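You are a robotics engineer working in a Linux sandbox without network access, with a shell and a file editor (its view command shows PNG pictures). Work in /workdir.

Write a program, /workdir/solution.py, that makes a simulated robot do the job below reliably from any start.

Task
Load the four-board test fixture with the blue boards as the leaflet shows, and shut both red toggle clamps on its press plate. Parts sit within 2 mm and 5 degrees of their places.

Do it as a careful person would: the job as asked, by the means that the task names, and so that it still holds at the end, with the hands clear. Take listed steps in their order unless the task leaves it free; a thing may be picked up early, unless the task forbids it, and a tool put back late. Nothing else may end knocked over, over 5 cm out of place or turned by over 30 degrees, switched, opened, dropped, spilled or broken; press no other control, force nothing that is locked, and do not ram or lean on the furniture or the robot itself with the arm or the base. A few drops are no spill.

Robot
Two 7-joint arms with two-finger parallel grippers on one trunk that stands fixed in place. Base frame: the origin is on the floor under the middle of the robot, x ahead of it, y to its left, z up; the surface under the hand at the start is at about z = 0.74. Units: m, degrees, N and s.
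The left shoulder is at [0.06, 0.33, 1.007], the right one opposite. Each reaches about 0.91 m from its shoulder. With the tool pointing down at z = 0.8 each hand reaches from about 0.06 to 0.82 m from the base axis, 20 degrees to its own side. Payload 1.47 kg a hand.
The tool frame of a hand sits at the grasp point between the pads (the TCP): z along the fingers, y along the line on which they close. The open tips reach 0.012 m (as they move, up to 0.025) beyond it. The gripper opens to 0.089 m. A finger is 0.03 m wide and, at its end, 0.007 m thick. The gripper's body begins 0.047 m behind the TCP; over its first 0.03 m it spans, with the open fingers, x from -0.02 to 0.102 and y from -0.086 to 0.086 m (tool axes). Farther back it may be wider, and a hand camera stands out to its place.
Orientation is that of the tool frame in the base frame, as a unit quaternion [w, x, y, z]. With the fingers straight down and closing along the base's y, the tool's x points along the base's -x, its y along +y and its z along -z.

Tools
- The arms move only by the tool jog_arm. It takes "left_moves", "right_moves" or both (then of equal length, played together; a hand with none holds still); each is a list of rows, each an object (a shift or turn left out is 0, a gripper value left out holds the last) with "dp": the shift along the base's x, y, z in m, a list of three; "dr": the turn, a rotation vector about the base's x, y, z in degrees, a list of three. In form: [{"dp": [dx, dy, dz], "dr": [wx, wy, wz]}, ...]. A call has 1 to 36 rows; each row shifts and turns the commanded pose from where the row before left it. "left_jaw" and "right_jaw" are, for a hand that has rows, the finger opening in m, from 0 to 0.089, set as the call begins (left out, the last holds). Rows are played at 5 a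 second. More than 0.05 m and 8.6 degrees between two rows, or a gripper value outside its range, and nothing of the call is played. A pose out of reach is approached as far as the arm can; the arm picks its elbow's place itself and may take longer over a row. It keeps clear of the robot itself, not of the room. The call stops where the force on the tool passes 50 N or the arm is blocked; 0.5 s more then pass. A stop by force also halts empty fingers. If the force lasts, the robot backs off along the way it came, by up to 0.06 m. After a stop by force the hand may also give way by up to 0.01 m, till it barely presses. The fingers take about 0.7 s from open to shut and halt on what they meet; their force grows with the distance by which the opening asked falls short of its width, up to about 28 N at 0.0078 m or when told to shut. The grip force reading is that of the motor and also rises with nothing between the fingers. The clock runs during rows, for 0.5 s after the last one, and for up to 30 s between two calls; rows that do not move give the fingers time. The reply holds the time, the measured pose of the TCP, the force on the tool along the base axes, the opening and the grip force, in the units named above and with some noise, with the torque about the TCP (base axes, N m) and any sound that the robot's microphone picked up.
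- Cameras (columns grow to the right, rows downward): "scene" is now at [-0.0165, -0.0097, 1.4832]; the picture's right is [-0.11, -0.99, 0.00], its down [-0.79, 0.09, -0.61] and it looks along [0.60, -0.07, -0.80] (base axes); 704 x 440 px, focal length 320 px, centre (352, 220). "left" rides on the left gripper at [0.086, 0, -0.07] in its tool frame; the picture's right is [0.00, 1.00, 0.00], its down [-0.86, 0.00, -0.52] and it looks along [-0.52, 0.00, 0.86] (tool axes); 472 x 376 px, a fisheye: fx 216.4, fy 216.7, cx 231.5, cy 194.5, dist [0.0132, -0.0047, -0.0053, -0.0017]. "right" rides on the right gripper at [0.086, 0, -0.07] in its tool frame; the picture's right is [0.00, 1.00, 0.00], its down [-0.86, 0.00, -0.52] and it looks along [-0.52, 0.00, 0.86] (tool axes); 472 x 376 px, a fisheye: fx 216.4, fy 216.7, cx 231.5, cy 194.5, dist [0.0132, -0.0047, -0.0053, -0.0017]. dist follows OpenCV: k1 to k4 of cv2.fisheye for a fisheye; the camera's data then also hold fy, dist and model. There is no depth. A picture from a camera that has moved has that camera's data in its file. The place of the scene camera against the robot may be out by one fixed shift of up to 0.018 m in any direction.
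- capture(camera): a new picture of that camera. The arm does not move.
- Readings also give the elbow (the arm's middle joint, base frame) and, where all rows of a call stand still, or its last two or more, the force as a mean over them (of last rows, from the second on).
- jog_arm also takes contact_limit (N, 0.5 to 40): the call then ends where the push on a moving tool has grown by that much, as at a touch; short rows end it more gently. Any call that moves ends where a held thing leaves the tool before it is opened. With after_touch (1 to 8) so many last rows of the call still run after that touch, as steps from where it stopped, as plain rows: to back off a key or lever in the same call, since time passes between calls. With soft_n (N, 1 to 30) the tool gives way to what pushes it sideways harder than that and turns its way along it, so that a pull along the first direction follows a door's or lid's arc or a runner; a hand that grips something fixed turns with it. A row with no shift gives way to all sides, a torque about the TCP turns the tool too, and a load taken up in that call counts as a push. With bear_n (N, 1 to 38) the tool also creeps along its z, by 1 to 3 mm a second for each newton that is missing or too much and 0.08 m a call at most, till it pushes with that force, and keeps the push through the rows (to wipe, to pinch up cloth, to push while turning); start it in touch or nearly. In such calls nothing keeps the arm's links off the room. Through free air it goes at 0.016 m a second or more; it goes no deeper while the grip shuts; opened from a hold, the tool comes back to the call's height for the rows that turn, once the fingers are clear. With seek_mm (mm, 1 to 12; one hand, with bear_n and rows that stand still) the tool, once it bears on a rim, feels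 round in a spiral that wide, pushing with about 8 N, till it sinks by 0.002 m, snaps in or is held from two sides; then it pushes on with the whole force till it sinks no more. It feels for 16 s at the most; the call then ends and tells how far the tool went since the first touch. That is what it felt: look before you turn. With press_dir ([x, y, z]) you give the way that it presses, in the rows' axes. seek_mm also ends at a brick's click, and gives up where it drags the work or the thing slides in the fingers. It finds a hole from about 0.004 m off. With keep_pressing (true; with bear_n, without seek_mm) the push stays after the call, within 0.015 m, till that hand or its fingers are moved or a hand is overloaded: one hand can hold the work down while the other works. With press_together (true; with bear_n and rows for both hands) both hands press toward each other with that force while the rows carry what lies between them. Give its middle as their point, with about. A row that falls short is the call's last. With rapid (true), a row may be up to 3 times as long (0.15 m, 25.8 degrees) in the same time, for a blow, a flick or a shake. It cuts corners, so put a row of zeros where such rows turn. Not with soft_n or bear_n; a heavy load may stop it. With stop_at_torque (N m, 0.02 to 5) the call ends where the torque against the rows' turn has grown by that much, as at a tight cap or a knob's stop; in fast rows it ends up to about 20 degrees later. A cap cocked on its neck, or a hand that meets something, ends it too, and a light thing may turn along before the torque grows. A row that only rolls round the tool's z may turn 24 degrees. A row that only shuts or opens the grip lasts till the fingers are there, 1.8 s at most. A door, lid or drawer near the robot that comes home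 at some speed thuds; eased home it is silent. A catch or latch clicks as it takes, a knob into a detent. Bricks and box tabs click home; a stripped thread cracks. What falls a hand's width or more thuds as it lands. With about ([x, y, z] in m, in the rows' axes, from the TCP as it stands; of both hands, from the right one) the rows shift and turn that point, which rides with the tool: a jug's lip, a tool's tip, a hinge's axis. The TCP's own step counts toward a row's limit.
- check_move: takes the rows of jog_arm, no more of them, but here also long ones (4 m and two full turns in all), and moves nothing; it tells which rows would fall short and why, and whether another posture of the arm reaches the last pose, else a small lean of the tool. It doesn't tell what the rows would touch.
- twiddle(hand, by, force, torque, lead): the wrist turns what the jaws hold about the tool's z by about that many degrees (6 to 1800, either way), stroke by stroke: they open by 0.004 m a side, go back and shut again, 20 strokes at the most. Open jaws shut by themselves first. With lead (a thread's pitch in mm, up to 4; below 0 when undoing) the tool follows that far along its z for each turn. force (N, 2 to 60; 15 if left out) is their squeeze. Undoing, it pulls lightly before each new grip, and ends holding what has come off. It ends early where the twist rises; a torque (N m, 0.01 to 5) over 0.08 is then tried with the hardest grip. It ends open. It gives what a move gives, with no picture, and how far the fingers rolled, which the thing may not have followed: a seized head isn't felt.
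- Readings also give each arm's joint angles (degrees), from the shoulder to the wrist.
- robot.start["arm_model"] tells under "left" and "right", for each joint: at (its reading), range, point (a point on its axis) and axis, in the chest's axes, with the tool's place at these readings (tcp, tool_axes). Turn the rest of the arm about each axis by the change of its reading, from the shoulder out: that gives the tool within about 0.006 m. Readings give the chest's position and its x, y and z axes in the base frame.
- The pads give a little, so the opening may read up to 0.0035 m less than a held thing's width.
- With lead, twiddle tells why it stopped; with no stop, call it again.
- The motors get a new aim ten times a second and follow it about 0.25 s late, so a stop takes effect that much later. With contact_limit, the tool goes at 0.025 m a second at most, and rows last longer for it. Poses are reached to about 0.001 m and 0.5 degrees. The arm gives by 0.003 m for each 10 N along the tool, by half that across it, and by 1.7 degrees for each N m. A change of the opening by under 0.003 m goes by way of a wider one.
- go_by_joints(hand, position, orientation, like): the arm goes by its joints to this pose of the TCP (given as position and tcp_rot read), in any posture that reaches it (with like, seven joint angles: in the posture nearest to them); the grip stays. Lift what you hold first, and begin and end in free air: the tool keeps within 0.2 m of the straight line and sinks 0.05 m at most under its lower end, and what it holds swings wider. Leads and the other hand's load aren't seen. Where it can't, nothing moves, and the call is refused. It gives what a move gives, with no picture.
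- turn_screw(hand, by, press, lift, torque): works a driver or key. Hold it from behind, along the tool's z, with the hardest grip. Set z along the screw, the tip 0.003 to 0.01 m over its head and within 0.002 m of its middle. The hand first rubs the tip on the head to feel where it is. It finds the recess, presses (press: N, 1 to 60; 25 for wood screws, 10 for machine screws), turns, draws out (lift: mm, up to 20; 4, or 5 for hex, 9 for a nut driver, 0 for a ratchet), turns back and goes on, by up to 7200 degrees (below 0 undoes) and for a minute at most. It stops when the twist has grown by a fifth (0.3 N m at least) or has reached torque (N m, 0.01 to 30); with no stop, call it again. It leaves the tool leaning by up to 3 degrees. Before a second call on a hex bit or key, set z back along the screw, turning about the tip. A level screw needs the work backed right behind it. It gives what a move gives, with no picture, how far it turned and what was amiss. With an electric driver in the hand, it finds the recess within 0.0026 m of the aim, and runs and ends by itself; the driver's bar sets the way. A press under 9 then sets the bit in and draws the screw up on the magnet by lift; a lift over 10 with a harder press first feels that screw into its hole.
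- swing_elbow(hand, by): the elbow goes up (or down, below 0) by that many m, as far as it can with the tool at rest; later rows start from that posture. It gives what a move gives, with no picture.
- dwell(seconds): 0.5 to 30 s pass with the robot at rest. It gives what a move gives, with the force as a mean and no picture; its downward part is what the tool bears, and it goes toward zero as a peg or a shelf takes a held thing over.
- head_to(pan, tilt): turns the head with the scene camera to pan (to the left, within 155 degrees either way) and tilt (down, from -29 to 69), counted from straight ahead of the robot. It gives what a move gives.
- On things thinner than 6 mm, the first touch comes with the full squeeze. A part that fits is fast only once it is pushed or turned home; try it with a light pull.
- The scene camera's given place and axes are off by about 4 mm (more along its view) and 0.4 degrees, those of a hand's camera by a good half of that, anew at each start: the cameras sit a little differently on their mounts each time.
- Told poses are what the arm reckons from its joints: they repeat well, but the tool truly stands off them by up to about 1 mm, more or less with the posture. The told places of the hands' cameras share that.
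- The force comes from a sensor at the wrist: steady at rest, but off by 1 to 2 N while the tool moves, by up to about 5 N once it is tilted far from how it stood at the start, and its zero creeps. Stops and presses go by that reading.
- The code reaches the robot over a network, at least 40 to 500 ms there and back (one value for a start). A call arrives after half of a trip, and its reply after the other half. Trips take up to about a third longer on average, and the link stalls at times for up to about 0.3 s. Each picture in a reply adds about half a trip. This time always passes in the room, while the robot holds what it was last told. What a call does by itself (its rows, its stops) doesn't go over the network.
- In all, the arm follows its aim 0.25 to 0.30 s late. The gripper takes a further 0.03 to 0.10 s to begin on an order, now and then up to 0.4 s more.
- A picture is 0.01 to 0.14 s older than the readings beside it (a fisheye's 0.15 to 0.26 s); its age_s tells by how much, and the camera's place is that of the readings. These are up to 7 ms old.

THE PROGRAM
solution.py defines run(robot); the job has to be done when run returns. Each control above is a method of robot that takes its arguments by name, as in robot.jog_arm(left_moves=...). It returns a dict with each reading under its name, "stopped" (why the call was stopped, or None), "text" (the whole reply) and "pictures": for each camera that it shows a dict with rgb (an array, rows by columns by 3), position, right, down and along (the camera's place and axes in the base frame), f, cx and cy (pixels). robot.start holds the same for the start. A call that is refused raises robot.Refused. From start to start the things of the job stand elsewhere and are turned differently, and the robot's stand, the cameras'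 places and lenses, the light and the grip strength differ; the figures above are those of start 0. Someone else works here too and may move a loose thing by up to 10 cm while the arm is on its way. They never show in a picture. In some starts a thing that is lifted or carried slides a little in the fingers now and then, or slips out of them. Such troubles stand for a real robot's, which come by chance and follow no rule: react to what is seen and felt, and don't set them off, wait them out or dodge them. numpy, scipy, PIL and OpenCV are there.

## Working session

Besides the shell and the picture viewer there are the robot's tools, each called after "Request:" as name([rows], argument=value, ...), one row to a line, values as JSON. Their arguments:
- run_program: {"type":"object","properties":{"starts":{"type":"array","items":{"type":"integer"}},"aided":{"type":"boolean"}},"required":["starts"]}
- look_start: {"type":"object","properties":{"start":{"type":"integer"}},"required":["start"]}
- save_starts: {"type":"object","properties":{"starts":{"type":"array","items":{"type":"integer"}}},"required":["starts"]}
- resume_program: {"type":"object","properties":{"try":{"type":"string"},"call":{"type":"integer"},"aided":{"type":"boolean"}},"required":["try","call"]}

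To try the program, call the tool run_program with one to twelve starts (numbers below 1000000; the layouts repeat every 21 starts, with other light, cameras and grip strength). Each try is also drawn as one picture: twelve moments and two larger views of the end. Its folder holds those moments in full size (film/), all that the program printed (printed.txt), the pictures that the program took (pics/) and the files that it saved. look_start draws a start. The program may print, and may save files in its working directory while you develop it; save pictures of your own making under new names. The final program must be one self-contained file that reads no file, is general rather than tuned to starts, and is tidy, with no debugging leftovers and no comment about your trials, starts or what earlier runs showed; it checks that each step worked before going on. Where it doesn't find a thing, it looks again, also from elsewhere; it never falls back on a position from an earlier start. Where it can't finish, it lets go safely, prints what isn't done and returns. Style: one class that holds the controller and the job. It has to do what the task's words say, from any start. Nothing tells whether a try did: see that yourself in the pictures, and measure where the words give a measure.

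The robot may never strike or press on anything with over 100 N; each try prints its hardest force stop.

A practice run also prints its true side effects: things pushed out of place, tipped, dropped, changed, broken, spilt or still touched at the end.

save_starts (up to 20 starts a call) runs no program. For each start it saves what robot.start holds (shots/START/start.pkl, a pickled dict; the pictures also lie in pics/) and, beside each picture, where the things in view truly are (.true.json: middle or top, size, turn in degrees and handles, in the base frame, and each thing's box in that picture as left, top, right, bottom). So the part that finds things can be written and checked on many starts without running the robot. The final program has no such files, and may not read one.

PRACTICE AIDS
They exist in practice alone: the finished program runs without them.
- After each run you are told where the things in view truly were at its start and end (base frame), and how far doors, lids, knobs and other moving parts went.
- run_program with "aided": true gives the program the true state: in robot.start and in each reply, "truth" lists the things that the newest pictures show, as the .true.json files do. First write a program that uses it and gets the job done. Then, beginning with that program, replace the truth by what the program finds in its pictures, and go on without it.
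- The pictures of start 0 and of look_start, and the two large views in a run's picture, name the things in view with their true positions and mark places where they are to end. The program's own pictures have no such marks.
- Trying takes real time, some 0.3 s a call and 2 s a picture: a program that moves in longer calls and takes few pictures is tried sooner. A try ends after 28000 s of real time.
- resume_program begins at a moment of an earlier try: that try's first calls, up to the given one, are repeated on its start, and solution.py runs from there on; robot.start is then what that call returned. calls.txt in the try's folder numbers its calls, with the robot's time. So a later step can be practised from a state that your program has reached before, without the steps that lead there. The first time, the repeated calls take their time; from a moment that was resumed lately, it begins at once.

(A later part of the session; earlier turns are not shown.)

```bash
cd /workdir; for s in 10 16; do grep -E '^  #(3[6-9]|4[0-9]) t' runs/010_start$s/log.txt | sed 's/ \(left\|right\) joints allow.*//' | cut -c1-200; echo; done; grep -E '^  #(12[0-4]) t' runs/010_start11/log.txt | cut -c1-200
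```

```text
  #37 t94.6 jog r r12 {'contact_limit': 6} -> [ 755.  -181.2  815.3] w25.7 F[0.3, 0.4, 0.4] j[  0  46   8  86  55  35 -98]
  #38 t96.1 jog r r2 {'right_jaw': 0} -> [ 755.1 -181.   815.5] w10.0 F[0.3, 0.5, 0.7] j[  0  46   8  86  55  35 -98]
  #39 t98.0 jog r r6 {} -> [ 754.9 -181.1  860.3] w10.0 F[0.1, 0.3, -0.1] j[  0  41   7  87  52  38 -94]
  #40 t101.4 jog r r9 {} -> [716.6  41.3 884.3] w10.0 F[0.2, 0.4, 0.0] j[ 20  45   7  78  44  34 -78]
  #41 t104.2 jog r r6 {'right_jaw': 0.014} -> [716.6  41.5 884.3] w13.5 F[0.4, 0.4, 0.4] j[ 20  45   7  78  44  34 -78]
  #42 t105.7 jog r r4 {} -> [717.   42.3 924.2] w13.5 F[0.4, 0.5, 0.2] j[ 20  42   6  77  42  37 -74]
  #43 t107.9 jog r r7 {'right_jaw': 0.089} -> [678.1  21.9 929.6] w88.8 F[0.1, 0.4, 0.4] j[ 40  40 -16  72  12  54 -36]
  #45 t111.7 jog r r14 {'right_jaw': 0.089} -> [679.3  13.8 968.1] w88.8 F[0.4, 0.2, 0.4] j[ 49  42 -32  67  24  62  48]
  #47 t115.8 jog r r17 {'right_jaw': 0.089} -> [ 449.1 -232.1 1028.6] w88.8 F[0.2, 0.2, 0.3] j[ 52 -23 -33 127 -12  68  34] STOP stopped in row 12 (right hand): the arm was blocked (forearm on somethi
  #48 t117.9 jog r r7 {'right_jaw': 0.089} -> [ 431.8 -247.8 1031.1] w88.8 F[0.0, 0.4, 0.2] j[ 46 -26 -29 129 -13  71  31] STOP stopped in row 3 (right hand): the arm was blocked (forearm on something
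  #49 t120.1 jog r r7 {'right_jaw': 0.089} -> [ 421.4 -258.8 1033.9] w88.8 F[0.2, 0.1, -0.1] j[ 42 -27 -25 130 -12  72  28] STOP stopped in row 3 (right hand): the arm was blocked (forearm on somethin

  #37 t83.2 jog r r2 {'contact_limit': 8} -> [690.4  -7.5 856.5] w9.9 F[-0.2, 0.1, -0.2] j[23 51  8 61 -8 62 16]
  #38 t85.7 jog r r9 {'contact_limit': 6} -> [689.9  -6.3 835. ] w9.9 F[-2.5, 1.0, 0.3] j[24 52  7 62 -8 60 17]
  #40 t87.3 jog r r2 {'right_jaw': 0.026} -> [690.8  -7.2 834.9] w25.7 F[-0.2, 0.1, 0.0] j[23 52  7 62 -8 60 17]
  #41 t89.1 jog r r5 {} -> [690.7  -7.2 879.8] w25.7 F[-0.1, 0.1, 0.3] j[24 50  7 59 -8 65 16]
  #43 t93.9 jog r r14 {'right_jaw': 0.026} -> [ 745.6 -200.   862.1] w25.7 F[-1.3, -0.2, 0.8] j[-28  46  40  94  19  26 -73] STOP stopped in row 12 (right hand): the arm was blocked (forearm on someth
  #44 t96.5 jog r r4 {'right_jaw': 0.026} -> [ 747.9 -206.8  862.6] w25.7 F[-0.9, -0.7, 0.6] j[-27  45  39  93  26  28 -81] STOP stopped in row 3 (right hand): the arm was blocked (forearm on somethin
  #45 t99.0 jog r r3 {'right_jaw': 0.026} -> [ 751.4 -214.9  863.2] w25.7 F[-0.8, -0.8, 1.0] j[-26  45  36  92  32  30 -88] STOP stopped in row 2 (right hand): the arm was blocked (forearm on somethin
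  #46 t100.9 jog r r3 {'right_jaw': 0.026} -> [ 753.8 -227.7  859.3] w25.7 F[-1.2, -0.2, 0.7] j[-28  46  37  91  32  31 -91] STOP stopped in row 3 (right hand): the arm was blocked (forearm on somethi
  #47 t102.8 jog r r3 {'right_jaw': 0.026} -> [ 754.9 -222.   867. ] w25.7 F[-1.6, -0.5, 0.9] j[-29  47  38  91  33  31 -92] the right forearm leant on something, up to 44 N= hardest press of base, tr
  #48 t105.3 jog r r3 {'right_jaw': 0.026} -> [ 754.  -219.6  867.3] w25.7 F[-1.5, -1.0, 0.5] j[-25  45  34  90  38  33 -95] STOP stopped in row 2 (right hand): the arm was blocked (forearm on somethi
  #49 t107.3 jog r r3 {'right_jaw': 0.026} -> [ 754.7 -231.7  859.4] w25.7 F[-1.3, -0.5, 1.1] j[-26  46  34  90  38  32 -95] hardest press of base, trunk or arm so far=50 N stops so far=5

  #120 t305.7 jog r r6 {'right_jaw': 0.0174} -> [569.   48.  891.1] w17.5 F[0.5, -0.2, -0.3] j[ 58  36 -31  86  30  60 -73]
  #121 t307.2 jog r r4 {} -> [568.5  48.7 931.2] w17.5 F[0.2, -0.3, -0.1] j[ 58  33 -32  83  28  65 -70]
  #122 t309.1 jog r r5 {'right_jaw': 0.089} -> [568.3  49.  936.2] w88.3 F[0.8, -0.1, -0.2] j[ 58  38 -32  74  20  74 -71]
  #124 t312.9 jog r r16 {'right_jaw': 0.089} -> [ 375.5 -287.6 1039.7] w88.3 F[0.1, -0.3, -0.2] j[ 54 -40 -34 133 -21  82  15] STOP stopped in row 14 (right hand): the arm was blocked; the commanded p
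```

View /workdir/runs/010_start16/film.png

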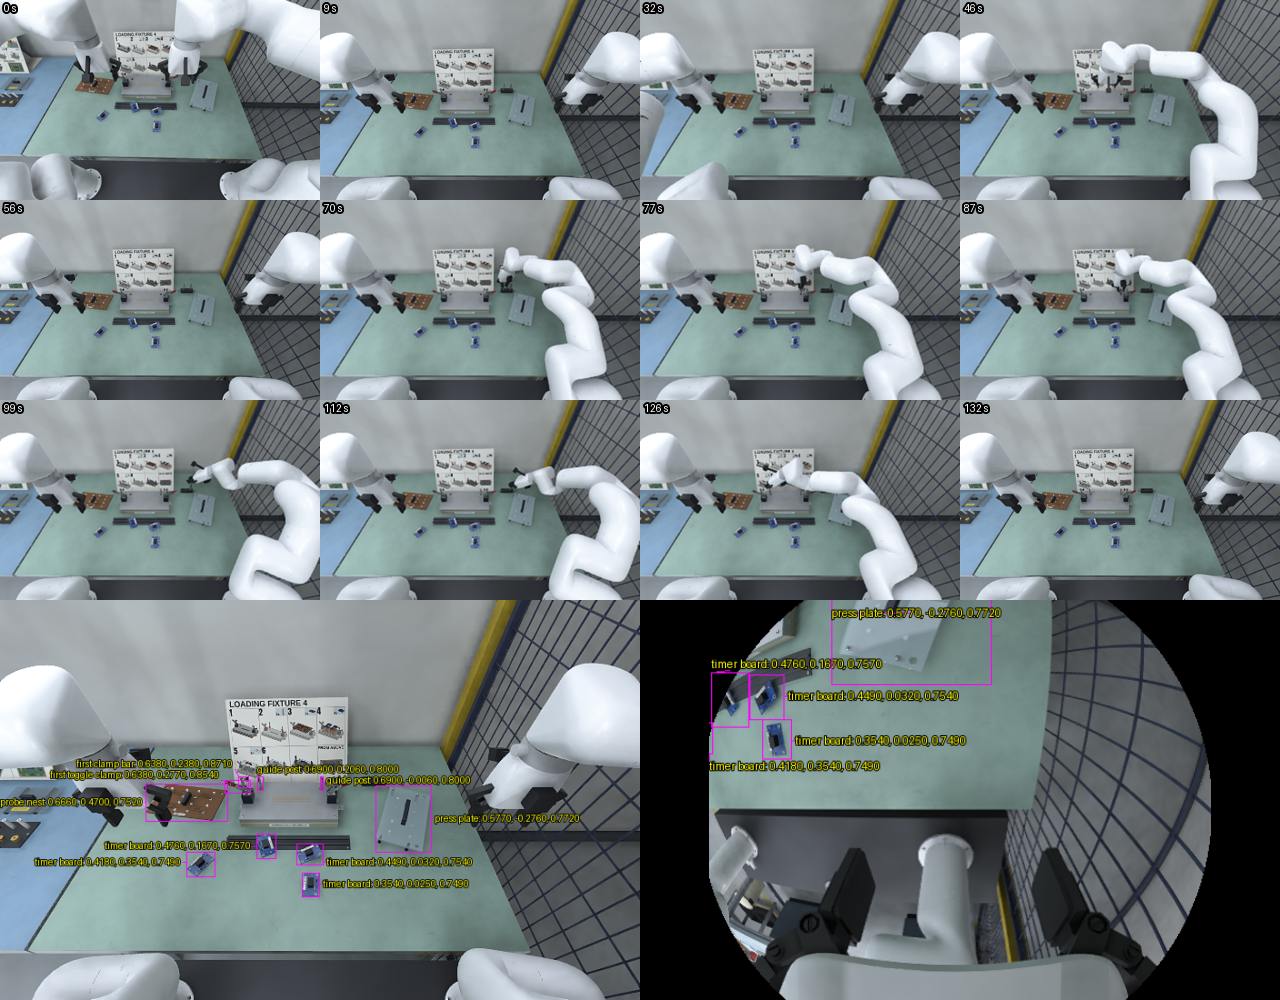

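```bash
cd /workdir && wc -l src/*.py dev/*.py && cat src/a_geom.py src/b_vision.py src/c_models.py
```

```text
   114 src/a_geom.py
   194 src/b_vision.py
   156 src/c_models.py
   169 src/d_arm.py
    56 src/e_find.py
   600 src/f_job.py
    42 dev/base.py
    75 dev/cam.py
   102 dev/debug.py
   105 dev/dims.py
    18 dev/e1.py
    35 dev/e2.py
    46 dev/e3.py
    52 dev/inj1.py
    54 dev/lib.py
    38 dev/m1.py
    14 dev/m2.py
    18 dev/mont.py
     3 dev/ov.py
  1369 dev/sol_008.py
     8 dev/t1.py
    19 dev/t_find.py
    23 dev/t_plan.py
  3310 total
from types import SimpleNamespace

import cv2
import numpy as np
from scipy import ndimage
from scipy.spatial.transform import Rotation

# ------------------------------------------------------------------ poses and boxes

UP = np.array([0.0, 0.0, 1.0])


def pose(position=(0, 0, 0), rotation=None):
    result = np.eye(4)
    result[:3, 3] = position
    if rotation is not None:
        result[:3, :3] = rotation
    return result


def turn(axis, degrees):
    return pose(rotation=Rotation.from_euler(axis, degrees, degrees=True).as_matrix())


def shift(x=0.0, y=0.0, z=0.0):
    return pose((x, y, z))


def twist(six):
    return pose(six[:3], Rotation.from_rotvec(six[3:]).as_matrix())


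def inverse(frame):
    return pose(-frame[:3, :3].T @ frame[:3, 3], frame[:3, :3].T)


def apply(frame, points):
    return np.asarray(points) @ frame[:3, :3].T + frame[:3, 3]


def unit(vectors):
    return vectors / (np.linalg.norm(vectors, axis=-1, keepdims=True) + 1e-12)


def rotation_between(start, end):
    """Rotation vector in the base frame, in degrees."""
    return np.degrees(Rotation.from_matrix(end[:3, :3] @ start[:3, :3].T).as_rotvec())


def gap(a, b):
    """Distance and angle between two poses."""
    return np.linalg.norm(a[:3, 3] - b[:3, 3]), np.linalg.norm(rotation_between(a, b))


def blend(a, b, part):
    spin = Rotation.from_rotvec(np.radians(rotation_between(a, b)) * part).as_matrix()
    return pose(a[:3, 3] + (b[:3, 3] - a[:3, 3]) * part, spin @ a[:3, :3])


def heading(frame):
    return np.degrees(np.arctan2(frame[1, 0], frame[0, 0]))


def lean(frame):
    return np.degrees(np.arccos(np.clip(frame[2, 2], -1, 1)))


def box(x, y, z):
    """A box as (pose, half sizes), from its span along each axis; one number n means -n to n."""
    spans = np.array([(-s, s) if np.isscalar(s) else sorted(s) for s in (x, y, z)], float)
    return pose(spans.mean(1)), (spans[:, 1] - spans[:, 0]) / 2


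def placed(frame, boxes, grow=0.0):
    return [(frame @ middle, half + grow) for middle, half in boxes]


def hidden(points, eye, boxes):
    """Which points are hidden from the eye by one of the boxes."""
    result = np.zeros(len(points), bool)
    for middle, half in boxes:
        into = inverse(middle)
        start = apply(into, points)
        way = apply(into, eye) - start
        way[np.abs(way) < 1e-9] = 1e-9
        low, high = (-half - start) / way, (half - start) / way
        enter, leave = np.minimum(low, high).max(1), np.maximum(low, high).min(1)
        result |= (np.maximum(enter, 0) + 0.004 < np.minimum(leave, 1))
    return result


# ------------------------------------------------------------------ the gripper

def finger_reach(width):
    """How far the finger tips stand beyond the TCP at this opening."""
    return 0.0252 - 2.1 * max(width - 0.01, 0) ** 2


def finger_boxes(width):
    tip, inner, boxes = finger_reach(width), width / 2, []
    for side in (-1, 1):
        boxes += [box(0.015, (side * inner, side * (inner + 0.007)), (tip - 0.042, tip)),
                  box(0.010, (side * inner, side * (inner + 0.0135)), (tip - 0.05, tip - 0.009)),
                  box(0.016, (side * inner, side * (inner + 0.026)), (tip - 0.08, tip - 0.04)),
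                  box(0.008, (side * inner, side * (0.055 + 0.36 * width)), (tip - 0.1, tip - 0.052))]
    return boxes


PALM = [box((-0.024, 0.030), 0.052, (-0.10, -0.047))]
WRIST = [box(0.04, 0.052, (-0.16, -0.10)), box((-0.06, -0.03), 0.017, (-0.125, -0.08)),
         box((0.07, 0.11), 0.014, (-0.102, -0.066)), box((0.03, 0.075), 0.006, (-0.13, -0.085)),
         box(0.055, 0.055, (-0.30, -0.16))]
DOWN = turn('y', 180)
CAMERA = pose((0.086, 0, -0.07)) @ turn('y', -31.1) @ turn('z', 90)


# ------------------------------------------------------------------ pictures

def make_view(picture, mount=np.eye(4), blockers=()):
    """A picture with its camera; mount corrects the camera's told place."""
    left, _, right = np.linalg.svd(np.array([picture[k] for k in ('right', 'down', 'along')], float).T)
    told = pose(picture['position'], left @ right)
    rgb = np.asarray(picture['rgb'], np.float32)
    rows, columns = rgb.shape[:2]
    level = np.median(rgb[rows // 8:rows * 2 // 3, columns // 5:-columns // 5].mean(2))
    return SimpleNamespace(
        told=told, frame=told @ mount, rgb=rgb / max(level, 30.0), blockers=list(blockers),
        focal=np.array([picture['f'], picture.get('fy', picture['f'])], float),
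        centre=np.array([picture['cx'], picture['cy']], float), dist=picture.get('dist'))


def lens_gain(view, angle):
    return 1 + np.polyval(list(view.dist[::-1]) + [0], angle * angle)


def project(view, points, frame=None):
    local = apply(inverse(view.frame if frame is None else frame), points)
    if view.dist is None:
        return view.centre + view.focal * local[..., :2] / np.maximum(local[..., 2:], 1e-6)
    radius = np.linalg.norm(local[..., :2], axis=-1, keepdims=True) + 1e-12
    angle = np.minimum(np.arctan2(radius, local[..., 2:]), 1.4)
    return view.centre + view.focal * local[..., :2] * angle * lens_gain(view, angle) / radius


def in_picture(view, pixels, border=6):
    size = np.array(view.rgb.shape[1::-1])
    inside = np.all((pixels > border) & (pixels < size - 1 - border), -1)
    if view.dist is not None:
        inside &= np.linalg.norm(pixels - view.centre, axis=-1) < size[0] / 2 - 4 - border
    return inside


def in_sight(view, points, blockers=()):
    return in_picture(view, project(view, points)) & ~hidden(points, view.frame[:3, 3], [*view.blockers, *blockers])


def sample(image, pixels):
    flat = pixels.reshape(-1, 2).astype(np.float32)
    rows = np.resize(flat, (len(flat) // 1000 + 1, 1000, 2))
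    values = cv2.remap(image, rows, None, cv2.INTER_LINEAR, borderMode=cv2.BORDER_REPLICATE)
    return values.reshape(-1, image.shape[2])[:len(flat)].reshape(*pixels.shape[:-1], -1)


# ------------------------------------------------------------------ edge models
# An edge is a row of: point, tangent, the normals of its two faces, the colour weights by which its inner side
# stands out (zero: any change of colour), and whether it shows only as an outline of its body.

def line(start, end, face, outward, colour, outline=False, spacing=0.004):
    start, end = np.array(start, float), np.array(end, float)
    count = max(2, int(round(np.linalg.norm(end - start) / spacing)))
    points = start + np.outer((np.arange(count) + 0.75) / (count + 0.5), end - start)
    rest = np.r_[unit(end - start), face, outward, colour, outline]
    return np.c_[points, np.tile(rest, (count, 1))]


def rectangle(x, y, z, colour, spacing=0.004, facing=1):
    middle, half = box(x, y, (z, z))
    corners = middle[:3, 3] + half * np.array([(-1, -1, 0), (1, -1, 0), (1, 1, 0), (-1, 1, 0), (-1, -1, 0)])
    return np.vstack([line(a, b, facing * UP, np.cross(unit(b - a), UP), colour, False, spacing)
                      for a, b in zip(corners, corners[1:])])


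def circle(x, y, z, radius, colour, count=12, facing=1):
    angles = np.arange(count) * 2 * np.pi / count
    outward = np.c_[np.cos(angles), np.sin(angles), np.zeros(count)]
    return np.c_[(x, y, z) + radius * outward, np.cross(UP, outward), np.tile(facing * UP, (count, 1)), outward,
                 np.tile(np.r_[colour, 0], (count, 1))]


def outline(body, colour, spacing=0.004):
    """The twelve edges of a box, each of which counts where it bounds the box in the picture."""
    middle, half = body
    edges, axes = [], np.eye(3)
    for along in range(3):
        for first in (-1, 1):
            for second in (-1, 1):
                a, b = first * axes[along - 1], second * axes[along - 2]
                at, reach = middle[:3, 3] + (a + b) * half, axes[along] * half
                edges.append(line(at - reach, at + reach, a, b, colour, True, spacing))
    return np.vstack(edges)


def visible_edges(model, frame, view, blockers=()):
    """The model's edges that show in the view: their rows, pixels and outward directions in the picture."""
    eye = apply(inverse(frame), view.frame[:3, 3])
    edges = model.edges(eye) if callable(model.edges) else model.edges
    toward = unit(eye - edges[:, :3])
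    first, second = (toward * edges[:, 6:9]).sum(1), (toward * edges[:, 9:12]).sum(1)
    edges = edges[np.where(edges[:, 15] > 0, first * second < 0, first > 0.15)]
    edges = edges[~hidden(edges[:, :3], eye, model.solids)]
    edges = edges[in_sight(view, apply(frame, edges[:, :3]), blockers)]
    points = edges[:, :3]
    pixels = project(view, apply(frame, points))
    along = unit(project(view, apply(frame, points + 1e-4 * edges[:, 3:6])) - pixels)
    outward = edges[:, 9:12] + edges[:, 6:9] * edges[:, 15:]
    across = along[:, ::-1] * (1, -1)
    side = ((project(view, apply(frame, points + 1e-4 * outward)) - pixels) * across).sum(1)
    return edges, pixels, across * np.sign(side)[:, None]


def contrast(change, colour):
    """How strongly a change of colour from inside to outside fits an edge's weights."""
    return np.where(colour.any(-1), -(change * colour).sum(-1), 2.5 * np.linalg.norm(change, axis=-1))


def match_edges(model, frame, view, reach, blockers=()):
    """Looks across each visible edge for its place in the picture."""
    edges, pixels, across = visible_edges(model, frame, view, blockers)
    if not len(edges):
        return SimpleNamespace(view=view, points=edges[:, :3], pixels=pixels, across=across, strength=np.zeros(0))
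    steps = np.arange(-reach - 3, reach + 3.01, 0.5)
    spots = pixels[:, None] + steps[:, None] * across[:, None]
    sideways = across[:, None, ::-1] * (1, -1)
    profile = np.mean([sample(view.rgb, spots + s * sideways) for s in (-1, 0, 1)], 0)
    change = ndimage.gaussian_filter1d(profile, 1.4, axis=1, order=1, mode='nearest') * 6
    response = contrast(change, edges[:, None, 12:15])
    peak = (response >= np.roll(response, 1, 1)) & (response >= np.roll(response, -1, 1)) & (np.abs(steps) <= reach)
    merit = np.where(peak, np.minimum(response, 1.5) * np.exp(-0.5 * (steps / reach) ** 2), 0)
    best, row = np.clip(merit.argmax(1), 1, len(steps) - 2), np.arange(len(edges))
    before, at, after = (response[row, best + k] for k in (-1, 0, 1))
    offset = steps[best] + 0.25 * np.clip((after - before) / np.maximum(2 * at - before - after, 1e-6), -1, 1)
    return SimpleNamespace(view=view, points=edges[:, :3], pixels=pixels + offset[:, None] * across, across=across,
                           strength=np.where(merit.max(1) > 0, at, 0))


def fit(model, frame, views, freedom, reaches=(4, 3, 2, 1.5), blockers=(), mount_freedom=None):
    """Moves the model till its edges lie on those of the pictures.

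    freedom is the doubt about the first guess along and about the model's axes (m, degrees). With mount_freedom
    the camera's mount is fitted too. quality is the share of the visible edges that were found in place.
    """
    doubt = np.array([*freedom, *(mount_freedom or ())], float).reshape(-1, 3)
    doubt[1::2] = np.radians(doubt[1::2])
    doubt = doubt.ravel()
    state, starts = np.zeros(len(doubt)), [view.frame for view in views]

    def unpack(x):
        x = x * doubt
        return frame @ twist(x[:6]), twist(x[6:]) if mount_freedom else np.eye(4)

    def misses(x):
        moved, mount = unpack(x)
        return np.concatenate([((project(m.view, apply(moved, m.points), start @ mount) - m.pixels) * m.across).sum(1)
                               for m, start in zip(matches, starts)])

    for reach in reaches:
        moved, mount = unpack(state)
        matches = [match_edges(model, moved, SimpleNamespace(**{**vars(view), 'frame': view.frame @ mount}), reach,
                               blockers) for view in views]
        strength = np.concatenate([m.strength for m in matches])
        if len(strength) < 12:
            return SimpleNamespace(frame=frame, mount=np.eye(4), quality=0.0, count=0)
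        trust = np.clip((strength - 0.1) / 0.5, 0, 1)
        miss = misses(state)
        slope = np.array([(misses(state + 1e-3 * e) - miss) / 1e-3 for e in np.eye(len(state))]).T
        step = np.zeros(len(state))
        for width in (reach, reach / 2, reach / 3, reach / 4, reach / 4):
            weight = trust / (1 + ((miss + slope @ step) / width) ** 2) ** 2
            step = -np.linalg.solve(slope.T @ (slope * weight[:, None]) + np.eye(len(state)),
                                    slope.T @ (weight * miss) + state)
        state = state + step
    found = (np.abs(misses(state)) < 0.8) & (strength > 0.2)
    moved, mount = unpack(state)
    return SimpleNamespace(frame=moved, mount=mount, quality=found.mean(), count=int(found.sum()))


def sweep(model, frames, views, radius, blockers=()):
    """Slides each of the poses over the bench within the radius; gives (score, pose), the best first."""
    per_pixel = min(np.linalg.norm(v.frame[:3, 3] - frames[0][:3, 3]) / v.focal[0] for v in views)
    ticks = np.linspace(-radius, radius, 2 * min(int(np.ceil(radius / (2 * per_pixel))), 10) + 1)
    moves = np.stack(np.meshgrid(ticks, ticks), -1).reshape(-1, 2)
    blur = max(1.3, 0.6 * (ticks[1] - ticks[0]) / per_pixel)
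    slopes = [np.dstack(np.gradient(cv2.GaussianBlur(v.rgb, (0, 0), blur), axis=(1, 0))) * 2.5 * blur for v in views]
    results = []
    for frame in frames:
        total, count = np.zeros(len(moves)), 20
        for view, slope in zip(views, slopes):
            edges, pixels, across = visible_edges(model, frame, view, blockers)
            if not len(edges):
                continue
            points = apply(frame, edges[:, :3])
            drift = np.stack([(project(view, points + 1e-3 * e) - pixels) / 1e-3 for e in np.eye(3)[:2]])
            spots = pixels + np.tensordot(moves, drift, 1)
            change = (sample(slope[..., :3], spots) * across[:, :1] + sample(slope[..., 3:], spots) * across[:, 1:])
            total += np.clip(contrast(change, edges[:, 12:15]), -0.6, 0.6).sum(1)
            count += len(edges)
        results.append((total.max() / count, shift(*moves[total.argmax()]) @ frame))
    return sorted(results, key=lambda result: -result[0])


# ------------------------------------------------------------------ the parts
# Each part has x along its length, y toward the back of the fixture and its origin in the middle of its underside;
# the fixture's origin is in the middle of its top.

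LIGHT, BLUE, BROWN, GOLD, CLEAR, GREY, RED, ANY = np.array(
    [(0.8, 0.8, 0.8), (-1.5, -1.5, 3), (3, -3, 0), (2, 2, -4), (0, -7, 7), (4, -3, 0), (3, -1.5, -1.5), (0, 0, 0)], float)
DARK = -LIGHT
SIDES = (-1, 1)
BENCH_HEIGHT, FIXTURE_HEIGHT = 0.74, 0.042
FIXTURE_TOP = BENCH_HEIGHT + FIXTURE_HEIGHT
BUSHES = [(side * 0.106, 0.052) for side in SIDES]
SLOTS = [(side * 0.052, row * 0.031) for row in (1, -1) for side in SIDES]
SLOT_HEIGHT = 0.011
POST_LENGTH, BUSH_DEPTH, SOCKET_FLOOR = 0.073, 0.0175, 0.004
CLAMP_PIVOT, CLAMP_OPEN = (0.135, 0.045), 58.0


def grasps(roll, width, opening, low, high, tilts):
    """Ways to pinch an upright body in a part's middle between two heights, as tool poses in the part's frame."""
    pad = np.array([(x, 0, finger_reach(width) - z) for x in np.linspace(-0.015, 0.015, 31)
                    for z in np.linspace(0, 0.04, 41)])
    result = []
    for side in (0, 180):
        for tilt in tilts:
            spin = turn('z', roll + side) @ turn('y', 180 + tilt)
            touch = apply(spin, pad)
            rise = low - touch[:, 2].min()
            x, y, _ = touch[touch[:, 2] + rise < high].mean(0)
            result.append(SimpleNamespace(tool=shift(-x, -y, rise) @ spin, width=width, opening=opening, tilt=tilt))
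    return result


def fixture_model():
    edges = [rectangle((x - 0.002, x + 0.002), (y - 0.002, y + 0.002), 0, GOLD, 0.01)[::2]
             for x in 0.008 * (np.arange(16) - 7.5) for y in (-0.008, 0, 0.008)]
    edges.append(rectangle(0.1588, 0.0838, 0, GREY, 0.008))
    solids = []
    for side, (x, y) in zip(SIDES, BUSHES):
        inner, outer, half, top = side * 0.1236, side * 0.162, 0.0197, 0.0375
        solids += [box((inner, outer), half, (0, top)), box((inner, side * 0.21), 0.012, (top, 0.11))]
        edges += [circle(x, y, 0, 0.009, GOLD, 16), circle(x, y, 0, 0.0048, DARK, 16),
                  line((inner, -half, 0), (inner, half, 0), (-side, 0, 0), -UP, DARK, True)]
        for end in SIDES:
            foot, face = (inner, end * half, 0), (0, end, 0)
            edges += [line(foot, (inner, end * half, top), (-side, 0, 0), face, DARK, True),
                      line(foot, (side * 0.155, end * half, 0), face, -UP, DARK, True)]
    return SimpleNamespace(name='fixture', edges=np.vstack(edges), solids=solids)


def holder_model():
    body = box(0.045, 0.016, (0, 0.0192))
    posts = [box((side * 0.019, side * 0.031), 0.006, (0, 0.077)) for side in SIDES]
    return SimpleNamespace(name='post holder', edges=outline(body, DARK), solids=[body] + posts, count=1, mark=0.015,
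                           bulk=[body, box(0.061, 0.009, (0, 0.006))], turns=range(0, 180, 6))


def post_model():
    def edges(eye):
        toward = unit(eye * (1, 1, 0))
        sideways = np.cross(UP, toward)
        flanks = [line(0.005 * side * sideways + 0.003 * UP, 0.005 * side * sideways + 0.062 * UP, toward,
                       side * sideways, ANY, False, 0.002) for side in SIDES]
        foot = circle(0, 0, 0.001, 0.005, ANY, 48)
        return np.vstack(flanks + [foot[foot[:, 9:12] @ toward > 0.2], circle(0, 0, POST_LENGTH, 0.0025, ANY, 16)])

    return SimpleNamespace(
        name='guide post', edges=edges, solids=[], bulk=[box(0.005, 0.005, (0, POST_LENGTH))], count=2,
        grasps=grasps(0, 0.010, 0.026, 0.043, 0.068, range(-48, 49, 6))[:17], spins=[turn('z', a) for a in range(0, 360, 15)],
        seats=[shift(x, y, -BUSH_DEPTH) for x, y in BUSHES], entry=[(0, 0, BUSH_DEPTH + 0.012), (0, 0, BUSH_DEPTH + 0.004)])


def nest_model():
    grip = box(0.0055, 0.0253, (0.005, 0.025))
    edges = [rectangle(0.12, 0.07, 0.005, BROWN, 0.008), outline(grip, 0.5 * DARK - 0.7 * BROWN),
             rectangle(0.0202, (-0.067, -0.057), 0.005, LIGHT)]
    edges += [circle(x, y, 0.005, 0.0051, -BROWN, 16) for x, y in BUSHES]
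    edges += [circle(x + i * 0.029, y + j * 0.016, SLOT_HEIGHT, 0.00415, LIGHT)
              for x, y in SLOTS for i in SIDES for j in SIDES]
    return SimpleNamespace(
        name='probe nest', edges=np.vstack(edges), solids=[grip], count=1, mark=0.018, turns=range(0, 360, 4),
        bulk=[box(0.12, 0.07, (0, 0.005)), box(0.085, 0.051, (0.005, SLOT_HEIGHT)), grip],
        grasps=grasps(90, 0.011, 0.022, 0.009, 0.025, range(-35, 36, 5)), spins=[shift()],
        seats=[shift()], entry=[(0, -0.11, 0.068), (0, 0, 0.068)])


def board_model():
    card = box(0.035, 0.022, (0, 0.0016))
    relay, plug = box(0.0119, 0.008, (0.0016, 0.0173)), box(0.0201, (0.0136, 0.0206), (0.0016, 0.0075))
    edges = [rectangle(0.035, 0.022, 0.0016, BLUE, 0.003), outline(relay, 0.5 * DARK - 0.7 * BLUE, 0.003),
             rectangle(0.0201, (0.0136, 0.0206), 0.0075, LIGHT, 0.003)]
    for side in SIDES:
        edges += [circle(side * 0.029, -0.016, 0.0016, 0.0039, 0.6 * GOLD, 16),
                  circle(side * 0.029, -0.016, 0.0016, 0.0022, 1.5 * DARK, 10)]
    tilts = range(-42, 43, 7)
    return SimpleNamespace(
        name='board', edges=np.vstack(edges), solids=[relay, plug], count=4, mark=0.003, turns=range(0, 360, 10),
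        bulk=[card, plug, relay], spins=[shift()],
        grasps=grasps(0, 0.016, 0.028, 0.0096, 0.0173, tilts) + grasps(90, 0.0238, 0.036, 0.0096, 0.0173, tilts),
        seats=[shift(x, y, SLOT_HEIGHT) for x, y in SLOTS], entry=[(0, 0, 0.02), (0, 0, 0.011)])


def plate_model():
    sheet, bar = box(0.1198, 0.0698, (0.027, 0.035)), box(0.0444, 0.0067, (0.0518, 0.0637))
    stems = [box((side * 0.0337, side * 0.0445), 0.0062, (0.035, 0.0518)) for side in SIDES]
    screws = [(side * 0.108, y) for side in SIDES for y in (-0.0558, 0.028)]
    legs = [box((x - 0.004, x + 0.004), (y - 0.004, y + 0.004), (0, 0.027)) for x, y in screws]
    edges = [outline(sheet, CLEAR, 0.008), outline(bar, DARK)] + [outline(stem, DARK) for stem in stems]
    edges += [circle(x, y, 0.0358, 0.0036, ANY, 10) for x, y in screws]
    edges += [circle(x, y, 0.035, 0.00585, ANY, 12) for x, y in BUSHES]
    edges += [circle(x + side * 0.022, y - 0.003, 0.027, 0.0037, 1.5 * LIGHT, 10) for x, y in SLOTS for side in SIDES]
    return SimpleNamespace(
        name='press plate', edges=np.vstack(edges), solids=[bar] + stems, count=1, mark=0.055, turns=range(0, 360, 4),
        bulk=[sheet, box(0.078, 0.038, (0.0076, 0.027)), *legs, *stems, bar],
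        grasps=grasps(0, 0.0134, 0.034, 0.041, 0.0637, range(-35, 36, 5)), spins=[shift()],
        seats=[shift(z=0.005)], entry=[(0, -0.11, 0.035), (0, 0, 0.035)])


def lever_model():
    """The red grip of a clamp, with z from its pivot to its end."""
    def edges(eye):
        toward = unit(eye * (1, 1, 0))
        sideways = np.cross(UP, toward)
        return np.vstack([line(0.0068 * side * sideways + 0.05 * UP, 0.0072 * side * sideways + 0.074 * UP, toward,
                               side * sideways, RED, False, 0.002) for side in SIDES])

    return SimpleNamespace(name='clamp lever', edges=edges, solids=[], bulk=[box(0.007, 0.007, (0, 0.081))],
                           grasps=grasps(0, 0.013, 0.032, 0.056, 0.08, range(-50, 51, 10)))


FIXTURE, HOLDER, POST, NEST, BOARD, PLATE, LEVER = (
    make() for make in (fixture_model, holder_model, post_model, nest_model, board_model, plate_model, lever_model))


def lever_frame(side, angle):
    """The pose of a clamp's lever in the fixture's frame, opened by this angle."""
    return turn('z', 90 - 90 * side) @ shift(CLAMP_PIVOT[0], 0, CLAMP_PIVOT[1]) @ turn('y', angle)


def clamp_boxes(side, shut):
    """The clamp without its lever."""
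    base = [box((0.1236, 0.162), 0.0197, (0, 0.0375)), box((0.128, 0.158), 0.009, (0.0375, 0.064))]
    if shut:
        bar = [box((0.096, 0.15), 0.006, (0.052, 0.064)), box((0.1, 0.116), 0.008, (0.04, 0.078))]
    else:
        bar = [box((0.139, 0.151), 0.006, (0.05, 0.107)), box((0.122, 0.168), 0.008, (0.087, 0.103))]
    return placed(turn('z', 90 - 90 * side), base + bar)


BENCH = box(0.61, (-0.445, 0.35), (-0.2, -FIXTURE_HEIGHT))
BODY = box(0.163, 0.088, (-FIXTURE_HEIGHT, 0))
RACK = box(0.2, (-0.157, -0.107), (-FIXTURE_HEIGHT, -0.033))
LEAFLET = placed(shift(0, 0.122, -FIXTURE_HEIGHT) @ turn('x', -31.8), [box((-0.255, 0.185), (0, 0.01), (0, 0.32))])[0]
FENCE, WALL = box((0.61, 0.7), 1, 1), box(1, (0.36, 0.5), 1)
STATION = [BENCH, BODY, RACK, LEAFLET, FENCE, WALL, box(0.182, 0.012, (-FIXTURE_HEIGHT, -0.035))]
```

```bash
cd /workdir && cat src/d_arm.py src/e_find.py
```

```text
# ------------------------------------------------------------------ the arms

def make_arm(description, chest):
    axes = unit(np.array(description['axis'], float)) @ chest[:3, :3].T
    points = apply(chest, description['point'])
    return SimpleNamespace(
        at=np.radians(description['at']), limits=np.radians(description['range']), axes=axes, points=points,
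        cross=np.cross(np.eye(3), axes[:, None]), shoulder=points[0],
        tool=chest @ pose(description['tcp'], np.array(description['tool_axes'], float).T))


def forward(arm, joints):
    """For rows of joint angles: the tool's poses, and the axes and points of the joints."""
    frames = np.tile(np.eye(4), (len(joints), 1, 1))
    axes, points = np.zeros((2, len(joints), 7, 3))
    for k in range(7):
        axes[:, k] = frames[:, :3, :3] @ arm.axes[k]
        points[:, k] = frames[:, :3, :3] @ arm.points[k] + frames[:, :3, 3]
        angle, cross = (joints[:, k] - arm.at[k])[:, None, None], arm.cross[k]
        step = np.tile(np.eye(4), (len(joints), 1, 1))
        step[:, :3, :3] += np.sin(angle) * cross + (1 - np.cos(angle)) * (cross @ cross)
        step[:, :3, 3] = arm.points[k] - step[:, :3, :3] @ arm.points[k]
        frames = frames @ step
    return frames @ arm.tool, axes, points


def solve(arm, targets, slack=0):
    """Joint angles (degrees) that reach the poses with the elbow up, and their strain (inf: out of bounds)."""
    targets = np.asarray(targets)
    wrists = targets[:, :3, 3] - 0.25 * targets[:, :3, 2] - arm.shoulder
    joints = np.tile(np.radians([0.0, 20, 0, 95, 0, 65, 0]), (len(targets), 1))
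    joints[:, 0] = np.arctan2(wrists[:, 1], wrists[:, 0]) * np.sign(arm.axes[0, 2])
    local = np.einsum('nji,nj->ni', forward(arm, joints)[0][:, :3, :3], targets[:, :3, 0])
    joints[:, 6] = np.arctan2(local[:, 1], local[:, 0]) * np.sign(arm.axes[6] @ arm.tool[:3, 2])
    for _ in range(18):
        frames, axes, points = forward(arm, joints)
        spin = Rotation.from_matrix(targets[:, :3, :3] @ frames[:, :3, :3].transpose(0, 2, 1)).as_rotvec()
        miss = np.c_[targets[:, :3, 3] - frames[:, :3, 3], 0.3 * spin]
        slope = np.concatenate([np.cross(axes, frames[:, None, :3, 3] - points), 0.3 * axes], 2)
        slope[:, 2] = 0
        step = (slope @ np.linalg.solve(slope.transpose(0, 2, 1) @ slope + 1e-4 * np.eye(6), miss[..., None]))[..., 0]
        joints += step / np.maximum(1, np.abs(step).max(1, keepdims=True) / 0.4)
        joints[:, 3] = np.clip(joints[:, 3], np.radians(28), np.radians(175))
    joints = (np.degrees(joints) + 180) % 360 - 180
    spare = np.c_[joints[:, 3] - 35, 160 - joints[:, 3], 100 - np.abs(joints[:, 4]), joints[:, 5] - 5,
                  166 - np.abs(joints[:, 6]), 100 - np.abs(joints[:, 0])]
    strain = (np.clip(1 - spare / 25, 0, None) ** 2).sum(1)
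    return joints, np.where((np.linalg.norm(miss, axis=1) < 5e-4) & (spare.min(1) > -slack), strain, np.inf)


def unfold(arm, tools):
    """Poses as rows of position, tilt (a rotation vector) and roll, the roll counted the way the wrist can go."""
    tools = np.array(tools)
    axes = np.cross(-UP, tools[:, :3, 2])
    tilts = unit(axes) * np.arctan2(np.linalg.norm(axes, axis=1), -tools[:, 2, 2])[:, None]
    rest = DOWN[:3, :3] @ Rotation.from_rotvec(-tilts).as_matrix() @ tools[:, :3, :3]
    rolls = np.arctan2(rest[:, 1, 0], rest[:, 0, 0])
    wrist = np.radians(solve(arm, tools)[0][:, 6]) * np.sign(arm.axes[6] @ arm.tool[:3, 2])
    rolls += 2 * np.pi * np.round((wrist - wrist[0] - rolls + rolls[0]) / (2 * np.pi))
    return np.c_[tools[:, :3, 3], tilts, rolls]


def stretch(first, last, step, degrees):
    """Evenly spaced poses from after the first unfolded pose to the last."""
    change = last - first
    angle = np.degrees(np.linalg.norm(change[3:6]) + abs(change[6]))
    count = int(np.ceil(max(np.linalg.norm(change[:3]) / step, angle / degrees, 1e-6)))
    states = first + np.outer(np.arange(1, count + 1) / count, change)
    tools = np.tile(np.eye(4), (count, 1, 1))
    tools[:, :3, 3] = states[:, :3]
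    tools[:, :3, :3] = (Rotation.from_rotvec(states[:, 3:6]).as_matrix() @ DOWN[:3, :3]
                        @ Rotation.from_rotvec(states[:, 6:] * UP).as_matrix())
    return list(tools)


# ------------------------------------------------------------------ keeping clear

CORNERS = np.array([(x, y, z) for x in SIDES for y in SIDES for z in SIDES], float)
EXITS = [UP] + [UP + slope * turn('z', a)[:3, 0] for slope in (0.35, 0.8) for a in range(0, 360, 45)]


def solid(boxes, wire=False):
    """Boxes as arrays, with their corners or, for a wire frame, with points along their edges too."""
    points = [apply(middle, CORNERS * half) for middle, half in boxes]
    if wire:
        points += [apply(middle, outline(box(*half), ANY, 0.01)[:, :3]) for middle, half in boxes]
    points = np.vstack(points)
    return SimpleNamespace(into=np.array([inverse(middle)[:3] for middle, _ in boxes]).transpose(1, 0, 2),
                           halves=np.array([half for _, half in boxes], np.float32).T[..., None],
                           points=np.vstack([points.T, np.ones(len(points))]).astype(np.float32))


def distance(body, frame, other):
    """The least distance, along a box's axes, from the body's points at this pose to the other's boxes."""
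    local = ((other.into.reshape(-1, 4) @ frame).astype(np.float32) @ body.points).reshape(3, -1, body.points.shape[1])
    local = np.abs(local, out=local)
    local -= other.halves
    return float(local.max(0).min())


def clearance(tool, body, room):
    return min(distance(body, tool, room), distance(room, inverse(tool), body))


def tightness(spare):
    return 2.5 * max(0, 1 - spare / 0.008) ** 2 if spare > 0.001 else np.inf


def under(point, boxes, margin):
    """Whether the point, seen from above, lies in one of the boxes."""
    return hidden(np.array([point - UP * 0.3]), point + UP * 0.1, placed(np.eye(4), boxes, margin))[0]


def gripper(width, load=()):
    return solid([*finger_boxes(width), *PALM, *WRIST, *load], wire=True)


def way_out(tool, body, room, rise, exits=EXITS):
    """The steepest way up from the pose that stays clear: its direction, and its least clearance."""
    best = UP, -np.inf
    for way in exits:
        spare = np.inf
        for height in np.arange(0.015, rise + 0.01, 0.015):
            spare = min(spare, clearance(shift(*way * height) @ tool, body, room))
            if spare < best[1]:
                break
        if spare > best[1] + 0.001:
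            best = way, spare
        if spare > 0.008:
            break
    return best


def route(arm, start, goal, body, room, floor):
    """The lowest clear way between two poses that stays above the floor, as rows of poses; None if there is none."""
    ends = [(end[:3, 3], clearance(end, body, room) - 0.001) for end in (start, goal)]
    lowest = floor - min((end[2, :3] @ body.points[:3]).min() for end in (start, goal))
    first, last = unfold(arm, [start, goal])
    outs = [way_out(end, body, room, 0.12)[0] for end in (start, goal)]
    front = np.array([-0.12, 0, 0, 0, 0, 0, 0])

    def clear(a, b, margin):
        return all(clearance(tool, body, room) > min(
            margin, *(spare + max(0, np.linalg.norm(tool[:2, 3] - at[:2]) - 0.03) / 10 for at, spare in ends))
            for tool in stretch(a, b, 0.012, 7))

    def ways():
        if min(first[2], last[2]) > lowest or (np.abs(last - first) < (0.05, 0.05, 1, 0.5, 0.5, 1, 0.7)).all():
            yield first, last
        for height in lowest + np.array([0, 0.015, 0.03, 0.05, 0.07, 0.1, 0.13, 0.17, 0.22]):
            a, b = (end + np.r_[out * max(height - end[2], 0), 0, 0, 0, 0] for end, out in zip((first, last), outs))
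            for middle in ([], [np.r_[a[:3], b[3:]]], [b + front], [a + front], [a + front, b + front]):
                yield first, a, *middle, b, last

    for margin, way in ((margin, way) for margin in (0.012, 0.006, 0.003) for way in ways()):
        legs = [(a, b) for a, b in zip(way, way[1:]) if np.abs(b - a).max() > 1e-4]
        if all(clear(a, b, margin) for a, b in legs):
            rows = [tool for a, b in legs for tool in stretch(a, b, 0.035, 8) + stretch(b, b, 1, 1)] + [goal]
            joints, strain = solve(arm, rows, slack=8)
            if np.isfinite(strain).all() and np.abs(np.diff(joints, axis=0)).max(initial=0) < 45:
                return rows
    return None


def viewpoint(point, away, spin):
    """The tool's pose with this orientation that shows the point in the free part of its camera's picture."""
    return shift(*point - apply(spin @ CAMERA, away * unit(np.array([0, -0.22, 1])))) @ spin


# ------------------------------------------------------------------ finding the parts

LYING = (0.01, 0.01, 0.002, 0.5, 0.5, 5)
LOOSE = (0.01, 0.01, 0.008, 10, 10, 5)
STANDING = (0.003, 0.003, 0.001, 0.2, 0.2, 2)
FIXED = (0.0015, 0.0015, 0.0007, 0.15, 0.15, 0.4)
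IN_HAND = (0.003, 0.003, 0.003, 4, 4, 3)
CELL = 0.003


def plan_view(view, height):
    """The picture as a map of the plane at this height: its points, and its colours against those of the mat."""
    points = np.stack(np.meshgrid(np.arange(0.1, 1.0, CELL), np.arange(-0.8, 0.8, CELL), [height]), -1)[:, :, 0]
    pixels = project(view, points)
    inside = in_picture(view, pixels)
    colours = sample(view.rgb, pixels)
    green = inside & (2 * colours[..., 1] - colours[..., 0] - colours[..., 2] > 0.12)
    mat = np.median(colours[green], 0) if green.any() else np.ones(3)
    return points, np.where(inside[..., None], colours / mat, 1.0)


def spread(mask, size):
    return cv2.GaussianBlur(mask.astype(np.float32), (0, 0), size / CELL)


def colour_spots(model, view, height):
    """Places at this height where the colours suggest the part, the likeliest first."""
    points, colours = plan_view(view, height)
    red, green, blue = np.moveaxis(colours / (colours.mean(2, keepdims=True) + 0.1), 2, 0)
    dark = spread(colours.mean(2) < 0.6, 0.012)
    if model is BOARD:
        mask = (blue - green > 0.3) & (blue - red > 0.3)
        score = spread(mask, 0.016) - spread(mask, 0.05)
    elif model is NEST:
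        dark = spread((colours.mean(2) < 0.6) & (red - blue < 0.3), 0.012)
        score = 3 * dark * (spread((red - green > 0.35) & (red - blue > 0.35), 0.035) - 0.3)
    elif model is PLATE:
        pale = (blue - green > 0.07) & (blue - red > -0.01) & (blue - green < 0.3) & (colours.mean(2) > 0.7)
        score = 3 * dark * spread(pale, 0.04)
    elif model is HOLDER:
        score = spread(colours.mean(2) < 0.7, 0.016) - 1.5 * spread(colours.mean(2) < 0.7, 0.05)
    else:
        redness = np.maximum(red - green - np.maximum(green - blue, 0), 0)
        score = spread(redness, 0.005) - spread(redness, 0.02)
    peaks = (score == ndimage.maximum_filter(score, 15)) & (score > 0.1)
    spots = points[peaks][np.argsort(-score[peaks])]
    return spots[in_sight(view, spots)]


def settle(model, guesses, views, radius, freedom, blockers=(), tries=3):
    """The best fit near the guessed poses."""
    fits = [fit(model, frame, views, freedom, (3, 3, 2, 2, 1.5), blockers)
            for _, frame in sweep(model, guesses, views, radius, blockers)[:tries]]
    return max(fits, key=lambda found: found.quality)
```

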